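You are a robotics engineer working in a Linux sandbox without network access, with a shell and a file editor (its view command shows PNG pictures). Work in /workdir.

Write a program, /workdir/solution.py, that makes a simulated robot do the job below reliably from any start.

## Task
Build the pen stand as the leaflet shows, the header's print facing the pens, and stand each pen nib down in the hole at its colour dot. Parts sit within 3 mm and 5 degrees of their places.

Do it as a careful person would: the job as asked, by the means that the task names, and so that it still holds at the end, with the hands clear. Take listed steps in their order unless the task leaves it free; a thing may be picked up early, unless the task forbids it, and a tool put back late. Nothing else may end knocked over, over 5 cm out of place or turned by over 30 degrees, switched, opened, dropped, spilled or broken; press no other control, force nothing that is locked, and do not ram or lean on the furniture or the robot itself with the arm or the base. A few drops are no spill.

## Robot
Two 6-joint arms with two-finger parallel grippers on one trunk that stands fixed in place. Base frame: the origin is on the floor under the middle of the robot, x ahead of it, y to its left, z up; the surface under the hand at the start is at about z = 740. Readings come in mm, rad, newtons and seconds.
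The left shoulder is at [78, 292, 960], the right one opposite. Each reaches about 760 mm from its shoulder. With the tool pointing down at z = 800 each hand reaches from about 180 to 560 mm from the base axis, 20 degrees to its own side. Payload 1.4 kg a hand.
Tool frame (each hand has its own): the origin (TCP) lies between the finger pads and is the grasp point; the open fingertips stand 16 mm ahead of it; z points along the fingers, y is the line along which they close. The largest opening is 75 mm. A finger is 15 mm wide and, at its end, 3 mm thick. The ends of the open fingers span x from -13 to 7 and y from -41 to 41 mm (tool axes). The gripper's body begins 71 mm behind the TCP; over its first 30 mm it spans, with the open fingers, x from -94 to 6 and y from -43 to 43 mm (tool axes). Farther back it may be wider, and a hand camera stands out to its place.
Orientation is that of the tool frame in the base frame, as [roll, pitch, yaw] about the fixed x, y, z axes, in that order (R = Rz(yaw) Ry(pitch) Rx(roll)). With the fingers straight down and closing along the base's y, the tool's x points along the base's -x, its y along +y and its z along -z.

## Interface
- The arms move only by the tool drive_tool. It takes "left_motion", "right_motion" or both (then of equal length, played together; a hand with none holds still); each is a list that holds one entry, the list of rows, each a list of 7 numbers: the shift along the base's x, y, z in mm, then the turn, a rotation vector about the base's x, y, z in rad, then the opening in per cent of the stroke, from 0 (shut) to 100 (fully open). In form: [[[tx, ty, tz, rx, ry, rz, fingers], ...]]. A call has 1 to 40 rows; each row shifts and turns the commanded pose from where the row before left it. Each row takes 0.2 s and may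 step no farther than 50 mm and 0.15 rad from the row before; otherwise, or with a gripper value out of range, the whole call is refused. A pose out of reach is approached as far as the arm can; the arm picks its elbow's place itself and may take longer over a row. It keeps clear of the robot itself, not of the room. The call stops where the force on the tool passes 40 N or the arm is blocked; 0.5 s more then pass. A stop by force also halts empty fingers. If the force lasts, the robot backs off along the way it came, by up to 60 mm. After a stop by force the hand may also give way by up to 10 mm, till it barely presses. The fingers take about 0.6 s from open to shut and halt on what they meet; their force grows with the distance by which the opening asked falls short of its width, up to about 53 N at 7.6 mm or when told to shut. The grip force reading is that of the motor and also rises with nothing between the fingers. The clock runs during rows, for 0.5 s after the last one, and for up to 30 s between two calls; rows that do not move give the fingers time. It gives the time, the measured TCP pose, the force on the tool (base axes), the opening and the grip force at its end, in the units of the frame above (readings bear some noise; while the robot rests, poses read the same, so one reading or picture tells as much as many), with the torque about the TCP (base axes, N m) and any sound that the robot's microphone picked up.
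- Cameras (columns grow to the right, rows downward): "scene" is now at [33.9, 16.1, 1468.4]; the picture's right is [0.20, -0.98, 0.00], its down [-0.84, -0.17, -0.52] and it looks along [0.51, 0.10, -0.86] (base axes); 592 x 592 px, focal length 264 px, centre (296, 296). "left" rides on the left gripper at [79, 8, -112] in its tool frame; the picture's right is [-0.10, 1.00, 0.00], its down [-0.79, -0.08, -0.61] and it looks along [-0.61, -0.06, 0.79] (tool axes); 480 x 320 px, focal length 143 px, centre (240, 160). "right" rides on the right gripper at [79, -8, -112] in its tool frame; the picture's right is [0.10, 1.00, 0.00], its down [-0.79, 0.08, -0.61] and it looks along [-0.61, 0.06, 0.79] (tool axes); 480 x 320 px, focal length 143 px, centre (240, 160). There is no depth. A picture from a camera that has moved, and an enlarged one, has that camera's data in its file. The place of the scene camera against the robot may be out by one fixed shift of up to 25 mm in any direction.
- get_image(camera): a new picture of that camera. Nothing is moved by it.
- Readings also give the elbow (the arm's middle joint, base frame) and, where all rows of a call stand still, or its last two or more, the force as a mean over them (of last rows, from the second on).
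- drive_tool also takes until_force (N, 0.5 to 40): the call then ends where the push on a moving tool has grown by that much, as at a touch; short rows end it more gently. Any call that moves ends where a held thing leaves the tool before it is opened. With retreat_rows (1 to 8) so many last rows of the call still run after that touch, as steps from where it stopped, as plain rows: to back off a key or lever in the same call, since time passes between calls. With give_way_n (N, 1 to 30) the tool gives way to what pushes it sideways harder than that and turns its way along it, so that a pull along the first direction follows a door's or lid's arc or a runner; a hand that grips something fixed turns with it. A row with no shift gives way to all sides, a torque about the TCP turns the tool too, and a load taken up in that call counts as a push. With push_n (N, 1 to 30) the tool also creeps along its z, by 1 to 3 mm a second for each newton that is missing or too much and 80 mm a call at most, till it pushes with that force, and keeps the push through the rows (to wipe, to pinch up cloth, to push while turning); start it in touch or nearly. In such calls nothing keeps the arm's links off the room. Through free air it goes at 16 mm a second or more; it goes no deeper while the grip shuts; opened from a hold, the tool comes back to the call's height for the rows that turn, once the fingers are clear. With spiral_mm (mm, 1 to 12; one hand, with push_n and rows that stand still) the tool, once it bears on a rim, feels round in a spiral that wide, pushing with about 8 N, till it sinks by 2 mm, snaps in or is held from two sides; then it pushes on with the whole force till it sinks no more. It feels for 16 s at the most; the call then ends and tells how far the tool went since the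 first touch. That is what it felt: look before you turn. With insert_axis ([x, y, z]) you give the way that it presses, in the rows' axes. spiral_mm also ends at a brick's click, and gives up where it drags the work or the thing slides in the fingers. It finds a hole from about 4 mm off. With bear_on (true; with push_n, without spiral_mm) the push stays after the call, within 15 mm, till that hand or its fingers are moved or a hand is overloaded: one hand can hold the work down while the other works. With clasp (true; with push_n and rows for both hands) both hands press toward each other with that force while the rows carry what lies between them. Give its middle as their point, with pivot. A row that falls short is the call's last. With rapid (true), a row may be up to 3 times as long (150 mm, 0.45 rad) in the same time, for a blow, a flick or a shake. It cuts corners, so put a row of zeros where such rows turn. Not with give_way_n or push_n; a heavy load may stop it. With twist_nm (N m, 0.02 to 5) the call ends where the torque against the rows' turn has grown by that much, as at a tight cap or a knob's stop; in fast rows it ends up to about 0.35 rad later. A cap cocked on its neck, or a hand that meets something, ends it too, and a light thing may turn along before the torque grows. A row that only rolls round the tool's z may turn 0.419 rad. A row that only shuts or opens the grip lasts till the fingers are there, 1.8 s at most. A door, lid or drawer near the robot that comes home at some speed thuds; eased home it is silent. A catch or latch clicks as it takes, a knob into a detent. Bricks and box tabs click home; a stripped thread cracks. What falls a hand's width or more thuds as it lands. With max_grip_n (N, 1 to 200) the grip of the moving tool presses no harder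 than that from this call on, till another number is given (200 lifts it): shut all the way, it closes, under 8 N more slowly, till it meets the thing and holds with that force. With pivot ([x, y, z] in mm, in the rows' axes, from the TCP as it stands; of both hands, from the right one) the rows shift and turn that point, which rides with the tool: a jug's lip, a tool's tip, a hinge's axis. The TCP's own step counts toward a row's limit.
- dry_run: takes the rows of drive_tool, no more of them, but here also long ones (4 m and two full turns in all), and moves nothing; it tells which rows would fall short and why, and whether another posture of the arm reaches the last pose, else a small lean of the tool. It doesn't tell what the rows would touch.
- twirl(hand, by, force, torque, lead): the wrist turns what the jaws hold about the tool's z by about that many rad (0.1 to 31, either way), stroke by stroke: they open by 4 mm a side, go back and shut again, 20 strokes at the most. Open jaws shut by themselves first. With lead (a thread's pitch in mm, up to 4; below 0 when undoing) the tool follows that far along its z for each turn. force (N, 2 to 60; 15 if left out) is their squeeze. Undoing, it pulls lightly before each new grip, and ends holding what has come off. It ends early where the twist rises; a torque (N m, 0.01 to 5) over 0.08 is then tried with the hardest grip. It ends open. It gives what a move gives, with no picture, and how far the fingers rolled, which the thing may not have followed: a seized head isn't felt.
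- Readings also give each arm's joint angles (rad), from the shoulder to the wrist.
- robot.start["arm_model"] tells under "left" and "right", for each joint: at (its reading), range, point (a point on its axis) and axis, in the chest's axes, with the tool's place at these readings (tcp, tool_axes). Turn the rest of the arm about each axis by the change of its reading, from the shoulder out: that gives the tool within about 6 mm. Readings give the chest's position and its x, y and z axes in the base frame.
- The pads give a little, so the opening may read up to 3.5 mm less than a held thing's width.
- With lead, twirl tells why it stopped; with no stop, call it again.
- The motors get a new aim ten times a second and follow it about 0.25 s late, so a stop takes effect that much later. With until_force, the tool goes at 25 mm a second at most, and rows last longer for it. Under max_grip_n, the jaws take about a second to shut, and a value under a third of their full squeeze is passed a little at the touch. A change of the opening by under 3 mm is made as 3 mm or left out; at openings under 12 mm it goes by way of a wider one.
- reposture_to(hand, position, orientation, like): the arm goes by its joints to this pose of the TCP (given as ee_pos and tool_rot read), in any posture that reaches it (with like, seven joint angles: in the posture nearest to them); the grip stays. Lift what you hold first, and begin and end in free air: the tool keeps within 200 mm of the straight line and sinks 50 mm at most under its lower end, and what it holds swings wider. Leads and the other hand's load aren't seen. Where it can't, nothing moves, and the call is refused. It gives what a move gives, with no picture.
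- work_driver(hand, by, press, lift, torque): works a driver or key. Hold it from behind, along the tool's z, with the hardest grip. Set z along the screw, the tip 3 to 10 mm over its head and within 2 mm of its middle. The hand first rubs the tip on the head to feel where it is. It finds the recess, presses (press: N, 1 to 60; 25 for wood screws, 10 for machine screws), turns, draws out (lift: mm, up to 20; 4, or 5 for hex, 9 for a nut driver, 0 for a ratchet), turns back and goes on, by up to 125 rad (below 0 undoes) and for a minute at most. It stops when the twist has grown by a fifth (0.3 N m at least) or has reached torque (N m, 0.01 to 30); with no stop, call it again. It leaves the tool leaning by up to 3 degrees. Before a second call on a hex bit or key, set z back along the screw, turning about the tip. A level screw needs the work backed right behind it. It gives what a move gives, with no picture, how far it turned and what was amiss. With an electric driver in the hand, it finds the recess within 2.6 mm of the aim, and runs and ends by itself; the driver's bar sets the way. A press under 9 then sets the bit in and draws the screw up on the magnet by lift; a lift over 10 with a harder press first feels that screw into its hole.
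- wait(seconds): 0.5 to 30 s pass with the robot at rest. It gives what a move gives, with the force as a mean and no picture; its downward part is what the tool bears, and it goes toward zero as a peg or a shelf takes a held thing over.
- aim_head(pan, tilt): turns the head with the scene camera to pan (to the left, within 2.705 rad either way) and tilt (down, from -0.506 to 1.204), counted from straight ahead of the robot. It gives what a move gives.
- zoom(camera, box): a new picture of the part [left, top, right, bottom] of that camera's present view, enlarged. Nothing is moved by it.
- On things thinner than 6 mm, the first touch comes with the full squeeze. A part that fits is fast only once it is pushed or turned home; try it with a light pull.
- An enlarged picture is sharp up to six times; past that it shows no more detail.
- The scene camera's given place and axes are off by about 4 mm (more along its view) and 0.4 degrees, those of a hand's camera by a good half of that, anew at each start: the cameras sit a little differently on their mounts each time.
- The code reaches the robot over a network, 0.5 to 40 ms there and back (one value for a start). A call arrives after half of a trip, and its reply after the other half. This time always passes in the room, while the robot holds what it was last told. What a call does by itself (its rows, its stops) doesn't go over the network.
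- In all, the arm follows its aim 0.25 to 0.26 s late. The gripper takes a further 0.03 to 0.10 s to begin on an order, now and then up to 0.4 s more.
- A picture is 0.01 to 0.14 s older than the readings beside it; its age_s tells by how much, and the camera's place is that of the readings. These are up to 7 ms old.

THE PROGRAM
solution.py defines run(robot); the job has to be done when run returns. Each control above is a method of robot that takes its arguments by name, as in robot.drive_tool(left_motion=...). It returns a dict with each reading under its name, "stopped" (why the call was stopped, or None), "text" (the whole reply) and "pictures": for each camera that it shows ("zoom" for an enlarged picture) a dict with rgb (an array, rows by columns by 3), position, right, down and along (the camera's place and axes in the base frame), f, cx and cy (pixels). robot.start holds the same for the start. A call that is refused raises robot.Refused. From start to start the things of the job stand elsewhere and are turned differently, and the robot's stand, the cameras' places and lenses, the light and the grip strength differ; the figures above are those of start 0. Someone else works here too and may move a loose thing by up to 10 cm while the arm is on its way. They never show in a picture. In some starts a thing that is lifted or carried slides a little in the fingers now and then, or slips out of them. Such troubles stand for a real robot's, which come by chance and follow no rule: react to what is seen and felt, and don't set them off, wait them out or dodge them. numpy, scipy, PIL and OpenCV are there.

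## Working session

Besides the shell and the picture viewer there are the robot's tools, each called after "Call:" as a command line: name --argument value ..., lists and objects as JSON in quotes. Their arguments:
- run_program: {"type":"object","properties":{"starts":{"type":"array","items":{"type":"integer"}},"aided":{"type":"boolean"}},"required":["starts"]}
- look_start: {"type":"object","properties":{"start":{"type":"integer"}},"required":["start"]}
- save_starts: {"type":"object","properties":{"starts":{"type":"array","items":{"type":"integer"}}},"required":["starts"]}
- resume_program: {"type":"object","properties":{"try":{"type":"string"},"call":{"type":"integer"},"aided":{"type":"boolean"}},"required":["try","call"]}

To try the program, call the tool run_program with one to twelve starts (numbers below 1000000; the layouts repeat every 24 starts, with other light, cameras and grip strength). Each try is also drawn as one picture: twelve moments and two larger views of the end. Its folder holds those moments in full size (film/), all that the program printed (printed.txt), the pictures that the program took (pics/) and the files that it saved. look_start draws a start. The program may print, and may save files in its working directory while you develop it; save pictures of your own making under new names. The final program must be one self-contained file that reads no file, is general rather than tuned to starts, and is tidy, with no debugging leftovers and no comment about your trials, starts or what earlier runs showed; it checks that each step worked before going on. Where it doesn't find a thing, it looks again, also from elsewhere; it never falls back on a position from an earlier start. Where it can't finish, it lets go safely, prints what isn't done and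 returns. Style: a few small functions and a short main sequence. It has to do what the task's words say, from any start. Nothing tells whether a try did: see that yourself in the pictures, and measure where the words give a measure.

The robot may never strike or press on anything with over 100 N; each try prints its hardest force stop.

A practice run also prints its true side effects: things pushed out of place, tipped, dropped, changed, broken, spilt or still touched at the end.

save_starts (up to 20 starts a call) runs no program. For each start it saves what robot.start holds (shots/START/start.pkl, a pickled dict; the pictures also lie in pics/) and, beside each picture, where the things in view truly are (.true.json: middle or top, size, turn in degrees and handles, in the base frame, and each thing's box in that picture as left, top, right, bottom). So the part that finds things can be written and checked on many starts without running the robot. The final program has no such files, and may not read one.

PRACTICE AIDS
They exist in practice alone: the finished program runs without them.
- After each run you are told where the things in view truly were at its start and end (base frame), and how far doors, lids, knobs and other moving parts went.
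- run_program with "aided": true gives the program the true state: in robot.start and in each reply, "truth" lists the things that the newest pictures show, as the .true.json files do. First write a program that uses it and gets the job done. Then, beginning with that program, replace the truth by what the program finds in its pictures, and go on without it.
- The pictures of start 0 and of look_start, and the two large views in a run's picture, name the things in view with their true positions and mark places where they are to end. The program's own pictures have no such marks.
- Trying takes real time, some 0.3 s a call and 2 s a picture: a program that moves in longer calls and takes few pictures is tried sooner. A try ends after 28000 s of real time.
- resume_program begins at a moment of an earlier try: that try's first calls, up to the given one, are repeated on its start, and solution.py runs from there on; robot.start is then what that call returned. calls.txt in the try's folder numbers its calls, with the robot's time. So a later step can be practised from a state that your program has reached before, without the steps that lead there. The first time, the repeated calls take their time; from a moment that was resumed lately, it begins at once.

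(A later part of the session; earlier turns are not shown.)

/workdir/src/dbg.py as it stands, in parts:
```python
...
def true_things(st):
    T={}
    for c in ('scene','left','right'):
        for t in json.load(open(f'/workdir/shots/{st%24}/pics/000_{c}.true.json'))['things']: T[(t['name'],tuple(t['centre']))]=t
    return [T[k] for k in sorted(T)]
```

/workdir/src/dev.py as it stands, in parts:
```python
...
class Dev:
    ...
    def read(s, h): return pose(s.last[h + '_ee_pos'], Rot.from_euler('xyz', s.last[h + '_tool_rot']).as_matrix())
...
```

```bash
cd /workdir && cat src/vis.py && cat src/dev.py src/dbg.py
```

```text
X, Y, Z = np.eye(3)
def unit(v):
    v = np.asarray(v, float)
    return v / np.maximum(np.linalg.norm(v, axis=-1, keepdims=True), 1e-9)

def hull(points):
    """A convex solid: its faces as rows (normal, offset), and its corners."""
    from scipy.spatial import ConvexHull
    points = np.array(points, float)
    return np.unique(ConvexHull(points).equations.round(5), axis=0), points

def box(xs, ys, zs):
    return hull([(x, y, z) for x in xs for y in ys for z in zs])

def rect(x, y, w, h, z):
    return [(x - w / 2, y - h / 2, z), (x + w / 2, y - h / 2, z), (x + w / 2, y + h / 2, z), (x - w / 2, y + h / 2, z)]

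class Shape:
    """Sample points on a thing's edges, and the convex solids that it fills."""
    def __init__(self, *solids):
        self.solids, self.rows = list(solids), np.zeros((0, 17))

    def add(self, p, along, n1, n2, bright=(0, 0, 0), radius=0, tag=0):
        self.rows = np.vstack([self.rows, [*p, *along, *n1, *n2, *bright, radius, tag]])

    def edge(self, a, b, n1, n2, bright=(0, 0, 0), radius=0, step=5, tag=0):
        a, b = np.array(a, float), np.array(b, float)
        n = max(1, round(np.linalg.norm(b - a) / step))
        for t in (np.arange(n) + 0.5) / n:
            self.add(a + t * (b - a), unit(b - a), n1, n2, bright, radius, tag)

    def rim(self, loop, normal, hole=False, bright=1, step=5, tag=0):
        """The border of a face, or of an opening in it; the loop runs anticlockwise about the normal."""
        for a, b in zip(loop, [*loop[1:], loop[0]]):
            out = unit(np.cross(np.subtract(b, a), normal)) * (-1 if hole else 1)
            self.edge(a, b, normal, normal if hole else out, -out * bright, step=step, tag=tag)

    def circle(self, centre, r, normal, bright=1, tag=0):
        u = unit(np.cross(normal, X + 0.1 * Y))
        for a in np.arange(12) * np.pi / 6:
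            out = expm(a * normal) @ u
            self.add(centre + r * out, np.cross(normal, out), normal, normal, out * bright, tag=tag)

    def prism(self, loop, normal, depth, bright=0, step=5, tag=0):
        """A flat outline, drawn out by depth against its normal."""
        top = np.array(loop, float); low = top - depth * normal
        self.rim(top, normal, bright=bright, step=step, tag=tag)
        self.rim(low[::-1], -normal, bright=0, step=step, tag=tag)
        outs = unit(np.cross(np.roll(top, -1, 0) - top, normal))
        for a, b, n1, n2 in zip(top, low, outs, np.roll(outs, 1, 0)):
            self.edge(a, b, n1, n2, step=step, tag=tag)

class Body:
    """A frame, fixed to its parent or to the room, that may have a shape."""
    def __init__(self, local, shape=None, parent=None, name=''):
        self.local, self.shape, self.parent, self.name = local, shape, parent, name
    @property
    def T(self): return self.local if self.parent is None else self.parent.T @ self.local
    def chain(self): return [self] + (self.parent.chain() if self.parent else [])
    def attach(self, parent):
        self.local, self.parent = (inv(parent.T) @ self.T if parent else self.T), parent

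def hidden(eye, points, bodies, own=None):
    """Which points are covered from the eye by the bodies' solids."""
    out = np.zeros(len(points), bool)
    for body in bodies:
        T = inv(body.T); e = apply(T, eye); d = apply(T, points) - e
        end = 1 - 0.3 / np.linalg.norm(d, axis=1)
        for faces, _ in body.shape.solids:
            gap = faces[:, :3] @ e + faces[:, 3] + (0.4 if body is own else -0.8)
            rate = d @ faces[:, :3].T
            t = -gap / np.where(np.abs(rate) < 1e-9, 1e-9, rate)
            out |= np.where(rate < 0, t, 0).max(1).clip(0) < np.minimum(np.where(rate >= 0, t, 9).min(1), end)
    return out

def camera_pose(pic):
    u, _, v = np.linalg.svd(np.stack([pic['right'], pic['down'], pic['along']], 1))
    return pose(pic['position'], u @ v)

class View:
    """A picture and the body of the camera that took it."""
    def __init__(self, pic, camera):
        self.camera, self.f, self.c = camera, float(pic['f']), np.array([pic['cx'], pic['cy']], float) - 0.5
        self.rgb = np.asarray(pic['rgb'], np.float32)
        self.size = np.array(self.rgb.shape[1::-1])
        self.soft = cv2.GaussianBlur(np.sqrt(self.rgb + 20) * 20, (0, 0), 0.7)
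        self._maps = None

    def project(self, P):
        Q = apply(inv(self.camera.T), P)
        return Q[..., :2] / np.maximum(Q[..., 2:], 1) * self.f + self.c

    def sample(self, uv, image=None):
        uv = uv.astype(np.float32)
        return cv2.remap(self.rgb if image is None else image, uv[..., 0], uv[..., 1], cv2.INTER_LINEAR, borderMode=cv2.BORDER_REPLICATE)

    def edge_maps(self):
        """For each of eight directions, the distance to the nearest edge that runs that way."""
        if self._maps is None:
            soft = cv2.GaussianBlur(self.soft, (0, 0), 0.8)
            gx, gy = (cv2.Sobel(soft, cv2.CV_32F, i, 1 - i) for i in (1, 0))
            top = (gx * gx + gy * gy).argmax(2)[..., None]
            gx, gy = (np.take_along_axis(g, top, 2)[..., 0] for g in (gx, gy))
            edges = cv2.Canny(gx.astype(np.int16), gy.astype(np.int16), 14, 26, L2gradient=True) > 0
            turn = np.arctan2(gy, gx) / np.pi * 8
            self._maps = np.stack([cv2.distanceTransform((~(edges & (np.abs((turn - k + 4) % 8 - 4) < 0.9))).astype(np.uint8), cv2.DIST_L2, 3)
                                   for k in range(8)])
        return self._maps

class Edges:
    """The visible edge samples of one body in one view, and how they move with the free bodies."""
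    def __init__(self, view, body, free, scene, border=0, keep=None):
        T, C, rows = body.T, view.camera.T, body.shape.rows
        P = apply(T, rows[:, :3])
        along, n1, n2, bright = (rows[:, i:i + 3] @ T[:3, :3].T for i in (3, 6, 9, 12))
        P = P + rows[:, 15:16] * unit(np.cross(along, P - C[:3, 3]))
        if keep is None:
            back = unit(C[:3, 3] - P); uv = view.project(P)
            keep = (np.maximum((back * n1).sum(1), (back * n2).sum(1)) > 0.08) | (rows[:, 15] != 0)
            keep &= ((P - C[:3, 3]) @ C[:3, 2] > 20) & (uv > 3 - border).all(1) & (uv < view.size - 4 + border).all(1)
            keep &= np.abs((back * along).sum(1)) < 0.97
            keep[keep] = ~hidden(C[:3, 3], P[keep], scene, body)
        self.view, self.body, self.keep, P = view, body, keep, P[keep]
        self.P, self.uv = P, view.project(P)
        Q = apply(inv(C), P)
        D = (np.eye(3)[:2] - Q[:, :2, None] / Q[:, 2:, None] * Z) * view.f / Q[:, 2:, None] @ C[:3, :3].T
        self.tangent = unit(np.einsum('nij,nj->ni', D, along[keep]))
        self.normal = self.tangent[:, ::-1] * (-1, 1)
        self.sign = np.sign(np.einsum('ni,nij,nj->n', self.normal, D, bright[keep]))
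        self.J2 = np.zeros((len(P), 2, 6 * len(free)))
        for k, b in enumerate(free):
            s = (b in body.chain()) - (b in view.camera.chain())
            if s:
                W = b.T
                self.J2[:, :, 6 * k:6 * k + 3] = s * D @ W[:3, :3]
                self.J2[:, :, 6 * k + 3:6 * k + 6] = s * D @ np.cross(W[:3, :3].T, (P - W[:3, 3])[:, None]).transpose(0, 2, 1)
        self.J = np.einsum('ni,nik->nk', self.normal, self.J2)

    def measure(self, reach):
        """The offset in pixels to the likeliest edge in the picture, and how clear that edge is."""
        if not len(self.uv):
            return np.zeros(0), np.zeros(0)
        s = np.arange(-reach - 1.5, reach + 1.6, 0.5)
        line = self.uv[:, None] + s[:, None] * self.normal[:, None]
        profile = sum(self.view.sample(line + t * self.tangent[:, None]) for t in (-2, -1, 0, 1, 2)) / 5
        slope = (profile[:, 4:] - profile[:, :-4] + profile[:, 3:-1] - profile[:, 1:-3]) / 3
        g, s = np.sqrt((slope ** 2).mean(2)), s[2:-2]
        a, b, c = g[:, :-2], g[:, 1:-1], g[:, 2:]
        at = s[1:-1] + 0.25 * (a - c) / np.minimum(a - 2 * b + c, -1e-6)
        clear = b * b / (b * b + 16) * ((b >= a) & (b > c)) * np.where(slope[:, 1:-1].sum(2) * self.sign[:, None] < 0, 0.1, 1)
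        pick = (clear * b ** 0.25 / (1 + (at / (0.5 * reach)) ** 2)).argmax(1)[:, None]
        return np.take_along_axis(at, pick, 1)[:, 0].clip(-reach, reach), np.take_along_axis(clear, pick, 1)[:, 0]

def spread(shift, turn):
    """Square root of a pose's covariance, from its deviations in mm and degrees."""
    return np.diag(np.r_[np.broadcast_to(shift, 3), np.radians(np.broadcast_to(turn, 3))])

class Fit:
    """Moves the free bodies until their edges lie on the edges in the pictures."""
    def __init__(self, free, scene):
        from scipy.linalg import block_diag
        self.free, self.scene, self.S = list(free), scene, block_diag(*free.values())
        self.start = [b.local.copy() for b in free]
        self.z = np.zeros(self.S.shape[1]); self.cov = np.eye(len(self.z)); self.pairs = []

    def put(self, z):
        self.z = z
        for b, T, d in zip(self.free, self.start, (self.S @ z).reshape(-1, 6)):
            b.local = T @ pose(d[:3], expm(d[3:]))

    def search(self, view, bodies):
        """Coarse to fine random search within the present doubt."""
        sets = [Edges(view, b, self.free, self.scene) for b in bodies]
        uv, normal, J = (np.concatenate([getattr(e, k) for e in sets]) for k in ('uv', 'normal', 'J2'))
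        if len(uv) < 6:
            return
        rng = np.random.default_rng(0); some = rng.permutation(len(uv))[:160]
        root = np.linalg.cholesky(self.cov + 1e-12 * np.eye(len(self.z)))
        uv, normal, J = uv[some], normal[some], (J[some] @ self.S @ root).reshape(2 * len(some), -1)
        U, px, V = np.linalg.svd(J / np.sqrt(len(uv)), full_matrices=False)
        U, px, V = U[:, :6] * np.sqrt(len(uv)), px[:6] + 1e-9, V[:6]
        maps, way = view.edge_maps(), np.round(np.arctan2(normal[:, 1], normal[:, 0]) / np.pi * 8).astype(int) % 8
        a = rng.normal(size=(3000, len(px))) * px * 1.3; a[0] = 0
        tol = max(px[0] * 0.5, 2.0)
        while True:
            at = np.rint(uv + (a @ U.T).reshape(len(a), -1, 2)).astype(np.int32).clip(0, view.size - 1)
            cost = np.minimum(maps[way, at[..., 1], at[..., 0]] / tol, 1).mean(1) + 0.006 * ((a / px) ** 2).sum(1)
            order = np.argsort(cost); best = []
            for i in order[:400]:
                if len(best) < 15 and all(np.linalg.norm(a[i] - b) > 0.5 * tol for b in best):
                    best.append(a[i])
            if tol < 1.6:
                break
            a = np.repeat(best, 100, 0)
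            a += rng.normal(size=a.shape) * np.minimum(0.45 * tol, px) * rng.uniform(0.3, 1, (len(a), 1)) * (np.arange(len(a)) % 100 > 0)[:, None]
            tol *= 0.7
        self.put(self.z + root @ V.T @ (best[0] / px))

    def refine(self, reaches=(5, 3, 2, 2)):
        sets = [Edges(v, b, self.free, self.scene) for v, b in self.pairs]
        for reach in reaches:
            sets = [Edges(e.view, e.body, self.free, self.scene, keep=e.keep) for e in sets]
            found = [e.measure(reach) for e in sets]
            d, clear = (np.concatenate(v) for v in zip(*found))
            J, dz = np.concatenate([e.J for e in sets]) @ self.S, np.zeros(len(self.z))
            for _ in range(5):
                w = clear / (1 + ((d - J @ dz) / (0.3 * reach)) ** 2) ** 2 / 1.0
                self.cov = np.linalg.inv(J.T * w @ J + np.eye(len(dz)))
                dz = self.cov @ (J.T @ (w * d) - self.z)
            self.put(self.z + dz)
        self.sets = sets
        for e, (d, clear) in zip(sets, found):
            e.left, e.clear = d - e.J @ self.S @ dz, clear
            e.hits = (np.abs(e.left) < 1.2) & (clear > 0.25)

    def add(self, view, *bodies):
        self.search(view, bodies)
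        self.pairs += [(view, b) for b in bodies]
        self.refine()
        return self

    def support(self, body, view=None):
        """The number of a body's samples that found their edge, and their share."""
        hits = np.concatenate([[]] + [e.hits for e in self.sets if e.body is body and view in (None, e.view)])
        return int(hits.sum()), hits.sum() / max(len(hits), 1)
import pickle, time
class Dev:
    def __init__(s, robot):
        s.r = robot; s.last = robot.start; s.cmd = {h: s.read(h) for h in SIGN}; s.grip = {h: 100 for h in SIGN}; s.data = []
    def read(s, h): return pose(s.last[h + '_ee_pos'], Rot.from_euler('xyz', s.last[h + '_tool_rot']).as_matrix())
    def q(s, h): return np.delete(s.last[h + '_joint angles'], 2)
    def rows(s, h, path):
        out = []; A = s.cmd[h]
        for B in path:
            out.append([*map(float, B[:3, 3] - A[:3, 3]), *map(float, rotvec(B[:3, :3] @ A[:3, :3].T)), s.grip[h]]); A = B
        s.cmd[h] = A
        return out
    def play(s, h, path, **k):
        for i in range(0, len(path), 40):
            s.last = s.r.drive_tool(**{h + '_motion': [s.rows(h, path[i:i + 40])]}, **k)
            if s.last['stopped']: print('STOP', s.last['stopped'])
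            for key in s.last:
                if 'reach' in key: print(key, s.last[key])
        return s.last
    def line(s, h, T, step=30, still=0, **k):
        A = s.cmd[h]; d = T[:3, 3] - A[:3, 3]; w = rotvec(T[:3, :3] @ A[:3, :3].T)
        n = int(max(np.linalg.norm(d) / step, np.linalg.norm(w) / 0.12)) + 1
        return s.play(h, [pose(A[:3, 3] + d * t, expm(w * t) @ A[:3, :3]) for t in np.arange(1, n + 1) / n] + [T] * still, **k)
    def joint(s, h, T, **k):
        a, b = ik(h, s.cmd[h]), ik(h, T)
        assert margin(b) > 0, b
        for n in range(1, 200):
            P = [fk(h, a + (b - a) * t) for t in np.arange(n + 1) / n]
            if all(np.linalg.norm(u[:3, 3] - v[:3, 3]) < 40 and np.linalg.norm(rotvec(u[:3, :3] @ v[:3, :3].T)) < .13 for u, v in zip(P, P[1:])): break
        return s.play(h, P[1:], **k)
    def err(s, h):
        T = s.read(h); return np.round(T[:3, 3] - s.cmd[h][:3, 3], 1), np.round(np.degrees(rotvec(T[:3, :3] @ s.cmd[h][:3, :3].T)), 2)
    def shot(s, cam, box=None, tag=''):
        o = s.r.get_image(camera=cam) if box is None else s.r.zoom(camera=cam, box=[float(b) for b in box])
        p = list(o['pictures'].values())[0]
        s.data.append(dict(cam=cam, tag=tag, box=box, pic=p, truth=o.get('truth'), state={k: v for k, v in s.last.items() if k not in ('pictures', 'truth')}, cmd=dict(s.cmd)))
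        return p
    def save(s, name='data.pkl'): pickle.dump(s.data, open(name, 'wb'))
def proj(p, P):
    d = np.asarray(P, float) - p['position']
    return np.stack([d @ p['right'], d @ p['down']], -1) / (d @ p['along'])[..., None] * p['f'] + (p['cx'], p['cy'])
def truth(robot):
    return robot.start['truth']
def tool(p, yaw=0, tilt=0): return pose(p, rz(np.radians(yaw)) @ ry(-np.radians(tilt)) @ DOWN)
def cam_of(h, T):
    s = -SIGN[h]
    R = np.array([[-0.10 * s, 1, 0], [-0.79, -0.08 * s, -0.61], [-0.61, -0.06 * s, 0.79]]).T
    C = T @ pose((79, 8 * s, -112), R)
    return dict(position=C[:3, 3], right=C[:3, 0], down=C[:3, 1], along=C[:3, 2], f=142.7, cx=240, cy=160)
def thing(robot, name): return [t for t in robot.start['truth'] if name in t['name']]
def tpose(t): return pose(t['centre'], rz(np.radians(t['yaw'])))
def corners(t): return apply(tpose(t), np.array([[i, j, k] for i in (-.5, .5) for j in (-.5, .5) for k in (-.5, .5)]) * t['size'])
def box_of(p, P, pad, W=480, H=320):
    uv = proj(p, P); a = np.maximum(uv.min(0) - pad, 0); b = np.minimum(uv.max(0) + pad, (W, H)); return [*a, *b]
PARK = {'left': tool((170, 480, 1010), 50), 'right': tool((170, -480, 1010), -50)}
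def draw(view, fit=None, bodies=(), scene=(), s=2):
    im = cv2.resize(view.rgb[..., ::-1].astype(np.uint8), None, fx=s, fy=s, interpolation=cv2.INTER_CUBIC)
    def pt(u): return tuple(int(v) for v in np.round(((u + .5) * s - .5) * 16).clip(-1e5, 1e5))
    for e in (fit.sets if fit else []):
        if e.view is view:
            for u, t, h in zip(e.uv, e.tangent, e.hits):
                cv2.line(im, pt(u - t), pt(u + t), (0, 255, 0) if h else (0, 0, 255), 1, cv2.LINE_AA, 4)
    for b in bodies:
        e = Edges(view, b, [], scene)
        for u, t in zip(e.uv, e.tangent): cv2.line(im, pt(u - t), pt(u + t), (0, 255, 255), 1, cv2.LINE_AA, 4)
    return im
def draw_solids(im, view, bodies, s=2):
    for b in bodies:
        for _, P in b.shape.solids:
            W = apply(b.T, P)
            if apply(inv(view.camera.T), W)[:, 2].min() < 5: continue
            cv2.polylines(im, [cv2.convexHull((((view.project(W) + .5) * s - .5)).astype(np.int32))], True, (255, 0, 255), 1)
    return im
def p6(T): return np.round(np.r_[T[:3, 3], np.degrees(rotvec(T[:3, :3]))], 2)
np.set_printoptions(suppress=True, linewidth=200, precision=2)
import json
def true_things(st):
    T={}
    for c in ('scene','left','right'):
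        for t in json.load(open(f'/workdir/shots/{st%24}/pics/000_{c}.true.json'))['things']: T[(t['name'],tuple(t['centre']))]=t
    return [T[k] for k in sorted(T)]
```

```bash
cd /workdir && cat /tmp/study.py && cat tab.txt | head -60
```

```text
for f in ('kin','shapes'): exec(open(f'/workdir/src/{f}.py').read())
exec(open('/workdir/src/dbg.py').read())
import time,pickle
SH=dict(base=base_shape(),panel=panel_shape(),header=header_shape(),block=block_shape(),p3=plate_shape(FRONT_HOLES),p2=plate_shape(BACK_HOLES),pen=pen_shape(),rack=slab(170,170,26),pb=slab(220,50,40),rest=Shape(box((-66,-54),(-75,75),(0,14)),box((54,66),(-75,75),(0,14)),box((-54,54),(-8,8),(0,7))))
FING={s:finger_shape(s) for s in (-1,1)}; PALM={h:palm_shape(-SIGN[h]) for h in SIGN}
def hand_pts(h,w): return np.vstack([FING[s].skin+(0,s*w/2,0) for s in (-1,1)]+[PALM[h].skin])
def world(st):
    tt=true_things(st); g=lambda n:[flat(*t['centre'][:2],np.radians(t['yaw'])) for t in tt if n in t['name']][0]
    R=g('slotted'); P=g('pen block'); S=g('plate rest')
    W=dict(base=Body(g('stand base'),SH['base']),rack=Body(R,SH['rack']),pb=Body(P,SH['pb']),rest=Body(S,SH['rest']),block=Body(g('step block'),SH['block']),
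      pa=Body(R@flat(8,-60,np.pi/2,11),SH['panel']),pb2=Body(R@flat(8,-5,-np.pi/2,11),SH['panel']),header=Body(R@pose((0,54.5,11),rx(-.04)),SH['header']),
      p3=Body(S@pose((0,40,14)),SH['p3']),p2=Body(S@pose((0,-40,14)),SH['p2']))
    for i,x in enumerate(SPARE_HOLES): W['pen%d'%i]=Body(P@pose((x,0,6)),SH['pen'])
    return W
def gr(p,yaw,tilt): return pose(p,rz(yaw)@ry(-np.radians(tilt))@DOWN)
pi=np.pi
GR=dict(panel=[(gr((0,y,z),a,t),abs(t)) for y,z in ((28,98),(12,92),(44,92),(44,70),(-28,56),(-42,52),(-8,53)) for a in (pi/2,-pi/2) for t in range(-70,71,10)],
 header=[(gr((x,0,z),a,t),abs(t)) for x,z in [(x,228) for x in (-62,-30,0,30,62)]+[(x,z) for x in (-65,65) for z in (200,170,140,110,80)] for a in (0,pi) for t in range(-90,91,10)],
 block=[(gr((x,0,33),a,t),abs(t)) for x in (-45,-25,0,25,45) for a in (0,pi) for t in range(-50,51,10)],
 plate=[(gr((x,0,0),a,t)@pose((0,0,-16))@pose((6 if t<0 else -5,0,0)),abs(t)) for x in (-88,-84,-78,-70,-50,-25,0,25,50,70,78,84,88) for a in (0,pi) for t in range(-50,56,5)],
 pen=[(gr((0,0,133),a,t),abs(t)) for a in np.arange(24)*pi/12 for t in range(0,71,10)])
# name, family, goals, width, lift, drop
STEPS=[('pa','panel',[pose((80,-10,7)),pose((-80,-10,7))],24,30,30),('pb2','panel',[pose((-80,-10,7)),pose((80,-10,7))],24,30,30),('block','block',[flat(0,18,a,14) for a in(0,pi)],56,20,100),('header','header',[pose((0,56,7))],24,30,30),
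 ('p3','plate',[flat(0,-38,a,72) for a in (0,pi)],54,20,25),('p2','plate',[flat(0,18,a,114) for a in (0,pi)],54,20,25)]+[('pen%d'%i,'pen',[pose(p)],24,45,d) for i,p,d in((0,(-30,18,40),92),(3,(30,18,40),92),(2,(-46,-38,6),84),(4,(0,-38,6),84),(1,(46,-38,6),84))]
def way(T,up): return np.stack([T,pose((0,0,up/2))@T,pose((0,0,up))@T,T@pose((0,0,-35))])
def clear(h,w,T,obs,up,own):
    pts=hand_pts(h,w); Ws=way(T,up)
    return min(min(obs.gap(apply(V,pts),12) for V in Ws),own.gap(apply(T,PALM[h].skin),12))
PL={}
placed=[Body(flat(0,0,0),SH['base'])]
W=world(0)
for n,fam,goals,w,lift,drop in STEPS:
    obs=Obstacles(placed); sh=W[n].shape
    for h in SIGN:
        PL[n,h]=np.array([[clear(h,w,flat(0,0,0)@g@G,obs,drop,Obstacles([Body(flat(0,0,0)@g,sh)])) for G,_ in GR[fam]] for g in goals[:1 if fam=='panel' else 2]])
    placed.append(Body(flat(0,0,0)@goals[0],sh))
    print(n,(PL[n,'left']>3).sum(),PL[n,'left'].size)
PK={}
for st in range(24):
    W=world(st); gone=['base']; row=[]
    for n,fam,goals,w,lift,drop in STEPS:
        gone.append(n); obs=Obstacles([b for k,b in W.items() if k not in gone]); own=Obstacles([W[n]])
        for h in SIGN:
            m=np.array([slack(ik(h,way(W[n].T@G,lift))).min() for G,_ in GR[fam]])
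            c=np.array([clear(h,w,W[n].T@G,obs,0,own) if mm>0 else -9 for (G,_),mm in zip(GR[fam],m)])
            PK[st,n,h]=(m,c); ok=c>3
            if fam in('panel','header') and h=='left' or fam=='plate': row.append('%s%s %.2f'%(n,h[0],m[ok].max() if ok.any() else -1))
    print(st,*row)
pickle.dump((PL,PK),open('/tmp/study.pkl','wb'))
== 0 [279.4, 182.9, 1012.5] [282.9, -432.1, 1008.9] [0.199, 1.028] [  33.9   16.1 1468.4] 264.1 142.7
    header board [446.0, 420.0, 871.0] [150.0, 3.0, 240.0] -96.0 3 [751.0, 991.0]
    pen block [490.0, -195.0, 760.0] [220.0, 50.0, 40.0] -113.0 0 [740.0, 780.0]
    pen stand base [452.0, 101.0, 751.0] [196.0, 140.0, 22.0] -83.0 0 [740.0, 762.0]
    plate rest [305.0, -115.0, 747.0] [132.0, 150.0, 14.0] -96.0 0 [740.0, 754.0]
    side panel [326.0, 426.0, 809.0] [5.0, 106.0, 117.0] -6.0 0 [751.0, 868.0]
    side panel [380.0, 418.0, 809.0] [5.0, 106.0, 117.0] 174.0 0 [751.0, 868.0]
    slotted block [386.0, 427.0, 753.0] [170.0, 170.0, 26.0] -96.0 0 [740.0, 766.0]
    step block [299.0, 158.0, 763.0] [132.0, 42.0, 46.0] -114.0 0 [740.0, 786.0]
    stick pen [457.0, -274.0, 820.0] [11.0, 11.0, 148.0] -113.0 1 [746.0, 894.0]
    stick pen [473.0, -235.0, 820.0] [11.0, 11.0, 148.0] -113.0 1 [746.0, 894.0]
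    stick pen [490.0, -196.0, 820.0] [11.0, 11.0, 148.0] -113.0 1 [746.0, 894.0]
    stick pen [506.0, -158.0, 820.0] [11.0, 11.0, 148.0] -113.0 1 [746.0, 894.0]
    stick pen [522.0, -119.0, 820.0] [11.0, 11.0, 148.0] -113.0 1 [746.0, 894.0]
    three-hole plate [345.0, -119.0, 757.0] [184.0, 46.0, 6.0] -96.0 0 [754.0, 760.0]
    two-hole plate [265.0, -111.0, 757.0] [184.0, 46.0, 6.0] -96.0 0 [754.0, 760.0]
== 1 [265.2, 71.5, 1012.8] [286.6, -174.1, 1012.4] [0.005, 1.04] [3.4400e+01 4.0000e-01 1.4673e+03] 238.4 142.7
    header board [482.0, 289.0, 871.0] [150.0, 3.0, 240.0] -99.0 3 [751.0, 991.0]
    pen block [541.0, -212.0, 760.0] [220.0, 50.0, 40.0] -105.0 0 [740.0, 780.0]
    pen stand base [458.0, 37.0, 751.0] [196.0, 140.0, 22.0] -44.0 0 [740.0, 762.0]
    plate rest [345.0, -281.0, 747.0] [132.0, 150.0, 14.0] -91.0 0 [740.0, 754.0]
    side panel [362.0, 300.0, 809.0] [5.0, 106.0, 117.0] -9.0 0 [751.0, 868.0]
    side panel [416.0, 290.0, 809.0] [5.0, 106.0, 117.0] 171.0 0 [751.0, 868.0]
    slotted block [422.0, 298.0, 753.0] [170.0, 170.0, 26.0] -99.0 0 [740.0, 766.0]
    step block [287.0, -64.0, 763.0] [132.0, 42.0, 46.0] 101.0 0 [740.0, 786.0]
    stick pen [519.0, -295.0, 820.0] [11.0, 11.0, 148.0] -105.0 1 [746.0, 894.0]
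    stick pen [530.0, -255.0, 820.0] [11.0, 11.0, 148.0] -105.0 1 [746.0, 894.0]
    stick pen [541.0, -214.0, 820.0] [11.0, 11.0, 148.0] -105.0 1 [746.0, 894.0]
    stick pen [551.0, -173.0, 820.0] [11.0, 11.0, 148.0] -105.0 1 [746.0, 894.0]
    stick pen [562.0, -133.0, 820.0] [11.0, 11.0, 148.0] -105.0 1 [746.0, 894.0]
    three-hole plate [385.0, -282.0, 757.0] [184.0, 46.0, 6.0] -91.0 0 [754.0, 760.0]
    two-hole plate [305.0, -280.0, 757.0] [184.0, 46.0, 6.0] -91.0 0 [754.0, 760.0]
== 2 [262.1, 81.2, 1014.0] [250.1, -478.8, 1010.5] [0.11, 1.066] [  31.6    8.6 1465.4] 253.1 142.7
    header board [423.0, 327.0, 871.0] [150.0, 3.0, 240.0] -93.0 3 [751.0, 991.0]
    pen block [500.0, -243.0, 760.0] [220.0, 50.0, 40.0] -92.0 0 [740.0, 780.0]
    pen stand base [412.0, -5.0, 751.0] [196.0, 140.0, 22.0] -180.0 0 [740.0, 762.0]
    plate rest [351.0, -234.0, 747.0] [132.0, 150.0, 14.0] -108.0 0 [740.0, 754.0]
    side panel [302.0, 327.0, 809.0] [5.0, 106.0, 117.0] -3.0 0 [751.0, 868.0]
    side panel [357.0, 322.0, 809.0] [5.0, 106.0, 117.0] 177.0 0 [751.0, 868.0]
    slotted block [362.0, 331.0, 753.0] [170.0, 170.0, 26.0] -93.0 0 [740.0, 766.0]
    step block [344.0, 173.0, 763.0] [132.0, 42.0, 46.0] -3.0 0 [740.0, 786.0]
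    stick pen [497.0, -329.0, 820.0] [11.0, 11.0, 148.0] -92.0 1 [746.0, 894.0]
    stick pen [498.0, -287.0, 820.0] [11.0, 11.0, 148.0] -92.0 1 [746.0, 894.0]
    stick pen [500.0, -245.0, 820.0] [11.0, 11.0, 148.0] -92.0 1 [746.0, 894.0]
    stick pen [502.0, -203.0, 820.0] [11.0, 11.0, 148.0] -92.0 1 [746.0, 894.0]
    stick pen [504.0, -161.0, 820.0] [11.0, 11.0, 148.0] -92.0 1 [746.0, 894.0]
    three-hole plate [389.0, -247.0, 757.0] [184.0, 46.0, 6.0] -108.0 0 [754.0, 760.0]
    two-hole plate [313.0, -222.0, 757.0] [184.0, 46.0, 6.0] -108.0 0 [754.0, 760.0]
== 3 [256.4, 93.5, 1012.7] [293.3, -159.9, 1012.6] [0.054, 1.058] [  32.7    4.2 1466. ] 275.4 142.7
    header board [419.0, 294.0, 871.0] [150.0, 3.0, 240.0] -81.0 3 [751.0, 991.0]
    pen block [534.0, -284.0, 760.0] [220.0, 50.0, 40.0] -103.0 0 [740.0, 780.0]
    pen stand base [496.0, 68.0, 751.0] [196.0, 140.0, 22.0] 180.0 0 [740.0, 762.0]
    plate rest [353.0, -264.0, 747.0] [132.0, 150.0, 14.0] -79.0 0 [740.0, 754.0]
    side panel [301.0, 269.0, 809.0] [5.0, 106.0, 117.0] 9.0 0 [751.0, 868.0]
    side panel [356.0, 275.0, 809.0] [5.0, 106.0, 117.0] -171.0 0 [751.0, 868.0]
    slotted block [360.0, 285.0, 753.0] [170.0, 170.0, 26.0] -81.0 0 [740.0, 766.0]
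    step block [335.0, -100.0, 763.0] [132.0, 42.0, 46.0] -179.0 0 [740.0, 786.0]
    stick pen [514.0, -368.0, 820.0] [11.0, 11.0, 148.0] -103.0 1 [746.0, 894.0]
    stick pen [524.0, -327.0, 820.0] [11.0, 11.0, 148.0] -103.0 1 [746.0, 894.0]
    stick pen [534.0, -286.0, 820.0] [11.0, 11.0, 148.0] -103.0 1 [746.0, 894.0]
```

View /workdir/start0/pics/000_scene.png

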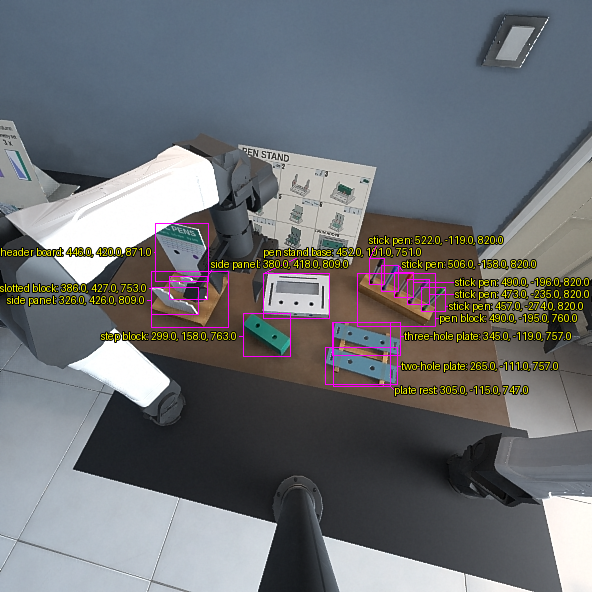

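```bash
cd /workdir && ls runs runs/008_start0 runs/008_start0/pics | head -120; python3 - <<'E'
for f in ('kin','shapes'): exec(open(f'/workdir/src/{f}.py').read())
exec(open('/workdir/src/dbg.py').read())
for st in range(24):
    tt=true_things(st); g=lambda n:[(int(t['centre'][0]),int(t['centre'][1]),int(t['yaw'])) for t in tt if n in t['name']][0]
    print(st,*[(n[:4],g(n)) for n in('stand base','slotted','pen block','plate rest','step block')])
E
```

```text
runs:
002_start1
004_start0
005_start0
006_start0
006_start22
007_start0
007_start22
008_start0
008_start14
008_start16
008_start22
009_start22
010_start14

runs/008_start0:
calls.txt
data.pkl
film
film.png
pics
printed.txt
solution.py

runs/008_start0/pics:
000_left.json
000_left.png
000_right.json
000_right.png
000_scene.json
000_scene.png
003_scene.json
003_scene.png
004_zoom.json
004_zoom.png
005_zoom.json
005_zoom.png
006_zoom.json
006_zoom.png
007_zoom.json
007_zoom.png
008_zoom.json
008_zoom.png
009_zoom.json
009_zoom.png
013_zoom.json
013_zoom.png
015_zoom.json
015_zoom.png
017_zoom.json
017_zoom.png
019_zoom.json
019_zoom.png
022_zoom.json
022_zoom.png
024_zoom.json
024_zoom.png
026_zoom.json
026_zoom.png
028_zoom.json
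028_zoom.png
030_zoom.json
030_zoom.png
033_zoom.json
033_zoom.png
035_zoom.json
035_zoom.png
037_zoom.json
037_zoom.png
039_zoom.json
039_zoom.png
042_zoom.json
042_zoom.png
044_zoom.json
044_zoom.png
046_zoom.json
046_zoom.png
048_zoom.json
048_zoom.png
050_zoom.json
050_zoom.png
053_zoom.json
053_zoom.png
055_zoom.json
055_zoom.png
057_zoom.json
057_zoom.png
060_zoom.json
060_zoom.png
062_zoom.json
062_zoom.png
064_zoom.json
064_zoom.png
066_zoom.json
066_zoom.png
069_zoom.json
069_zoom.png
071_zoom.json
071_zoom.png
073_zoom.json
073_zoom.png
075_zoom.json
075_zoom.png
077_zoom.json
077_zoom.png
079_zoom.json
079_zoom.png
082_zoom.json
082_zoom.png
084_zoom.json
084_zoom.png
086_zoom.json
086_zoom.png
093_zoom.json
093_zoom.png
095_zoom.json
095_zoom.png
098_zoom.json
098_zoom.png
100_zoom.json
0 ('stan', (452, 101, -83)) ('slot', (386, 427, -96)) ('pen ', (490, -195, -113)) ('plat', (305, -115, -96)) ('step', (299, 158, -114))
1 ('stan', (458, 37, -44)) ('slot', (422, 298, -99)) ('pen ', (541, -212, -105)) ('plat', (345, -281, -91)) ('step', (287, -64, 101))
2 ('stan', (412, -5, -180)) ('slot', (362, 331, -93)) ('pen ', (500, -243, -92)) ('plat', (351, -234, -108)) ('step', (344, 173, -3))
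3 ('stan', (496, 68, 180)) ('slot', (360, 285, -81)) ('pen ', (534, -284, -103)) ('plat', (353, -264, -79)) ('step', (335, -100, -179))
4 ('stan', (504, -13, 77)) ('slot', (461, 308, -70)) ('pen ', (487, -286, -92)) ('plat', (360, -234, -88)) ('step', (334, 91, 94))
5 ('stan', (487, -47, -70)) ('slot', (471, 218, -57)) ('pen ', (549, -388, -104)) ('plat', (357, -361, -87)) ('step', (303, -5, 140))
6 ('stan', (290, 200, 1)) ('slot', (327, 423, -85)) ('pen ', (477, -168, -89)) ('plat', (316, -141, -88)) ('step', (376, 44, 70))
7 ('stan', (462, 41, 82)) ('slot', (514, 277, -82)) ('pen ', (522, -256, -94)) ('plat', (376, -300, -76)) ('step', (304, -26, -73))
8 ('stan', (508, 53, 70)) ('slot', (482, 314, -102)) ('pen ', (562, -231, -103)) ('plat', (367, -229, -117)) ('step', (301, 231, 69))
9 ('stan', (506, 41, -116)) ('slot', (460, 362, -80)) ('pen ', (507, -220, -100)) ('plat', (359, -245, -97)) ('step', (315, 142, -12))
10 ('stan', (418, -4, -158)) ('slot', (348, 274, -106)) ('pen ', (480, -347, -74)) ('plat', (315, -284, -99)) ('step', (239, -42, 113))
11 ('stan', (366, 75, -21)) ('slot', (338, 366, -89)) ('pen ', (485, -201, -78)) ('plat', (301, -181, -95)) ('step', (530, 47, -94))
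12 ('stan', (501, -52, -115)) ('slot', (403, 196, -63)) ('pen ', (495, -387, -87)) ('plat', (358, -333, -87)) ('step', (300, -44, 156))
13 ('stan', (451, -35, -169)) ('slot', (462, 231, -67)) ('pen ', (538, -339, -69)) ('plat', (332, -253, -99)) ('step', (275, -34, 111))
14 ('stan', (422, -42, 159)) ('slot', (379, 265, -101)) ('pen ', (461, -344, -76)) ('plat', (293, -338, -96)) ('step', (245, 71, 70))
15 ('stan', (468, 96, -25)) ('slot', (378, 392, -98)) ('pen ', (511, -151, -102)) ('plat', (364, -127, -87)) ('step', (288, 52, 85))
16 ('stan', (453, -60, -103)) ('slot', (411, 227, -77)) ('pen ', (453, -393, -95)) ('plat', (299, -323, -84)) ('step', (268, -125, 31))
17 ('stan', (441, -82, 164)) ('slot', (332, 157, -104)) ('pen ', (483, -356, -115)) ('plat', (279, -388, -96)) ('step', (222, -152, -86))
18 ('stan', (476, 100, -179)) ('slot', (510, 337, -81)) ('pen ', (545, -223, -88)) ('plat', (394, -285, -101)) ('step', (374, -72, 131))
19 ('stan', (461, 9, 97)) ('slot', (512, 321, -86)) ('pen ', (499, -265, -98)) ('plat', (345, -273, -106)) ('step', (302, 56, -53))
20 ('stan', (440, 89, 175)) ('slot', (335, 366, -64)) ('pen ', (470, -252, -105)) ('plat', (281, -216, -99)) ('step', (245, 65, -108))
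21 ('stan', (493, 47, -169)) ('slot', (393, 259, -110)) ('pen ', (560, -191, -91)) ('plat', (428, -213, -82)) ('step', (317, 8, 95))
22 ('stan', (431, 92, -79)) ('slot', (411, 353, -83)) ('pen ', (487, -213, -78)) ('plat', (327, -250, -101)) ('step', (255, 71, -30))
23 ('stan', (489, 49, -78)) ('slot', (489, 327, -83)) ('pen ', (532, -245, -107)) ('plat', (341, -200, -93)) ('step', (319, 50, -110))
```

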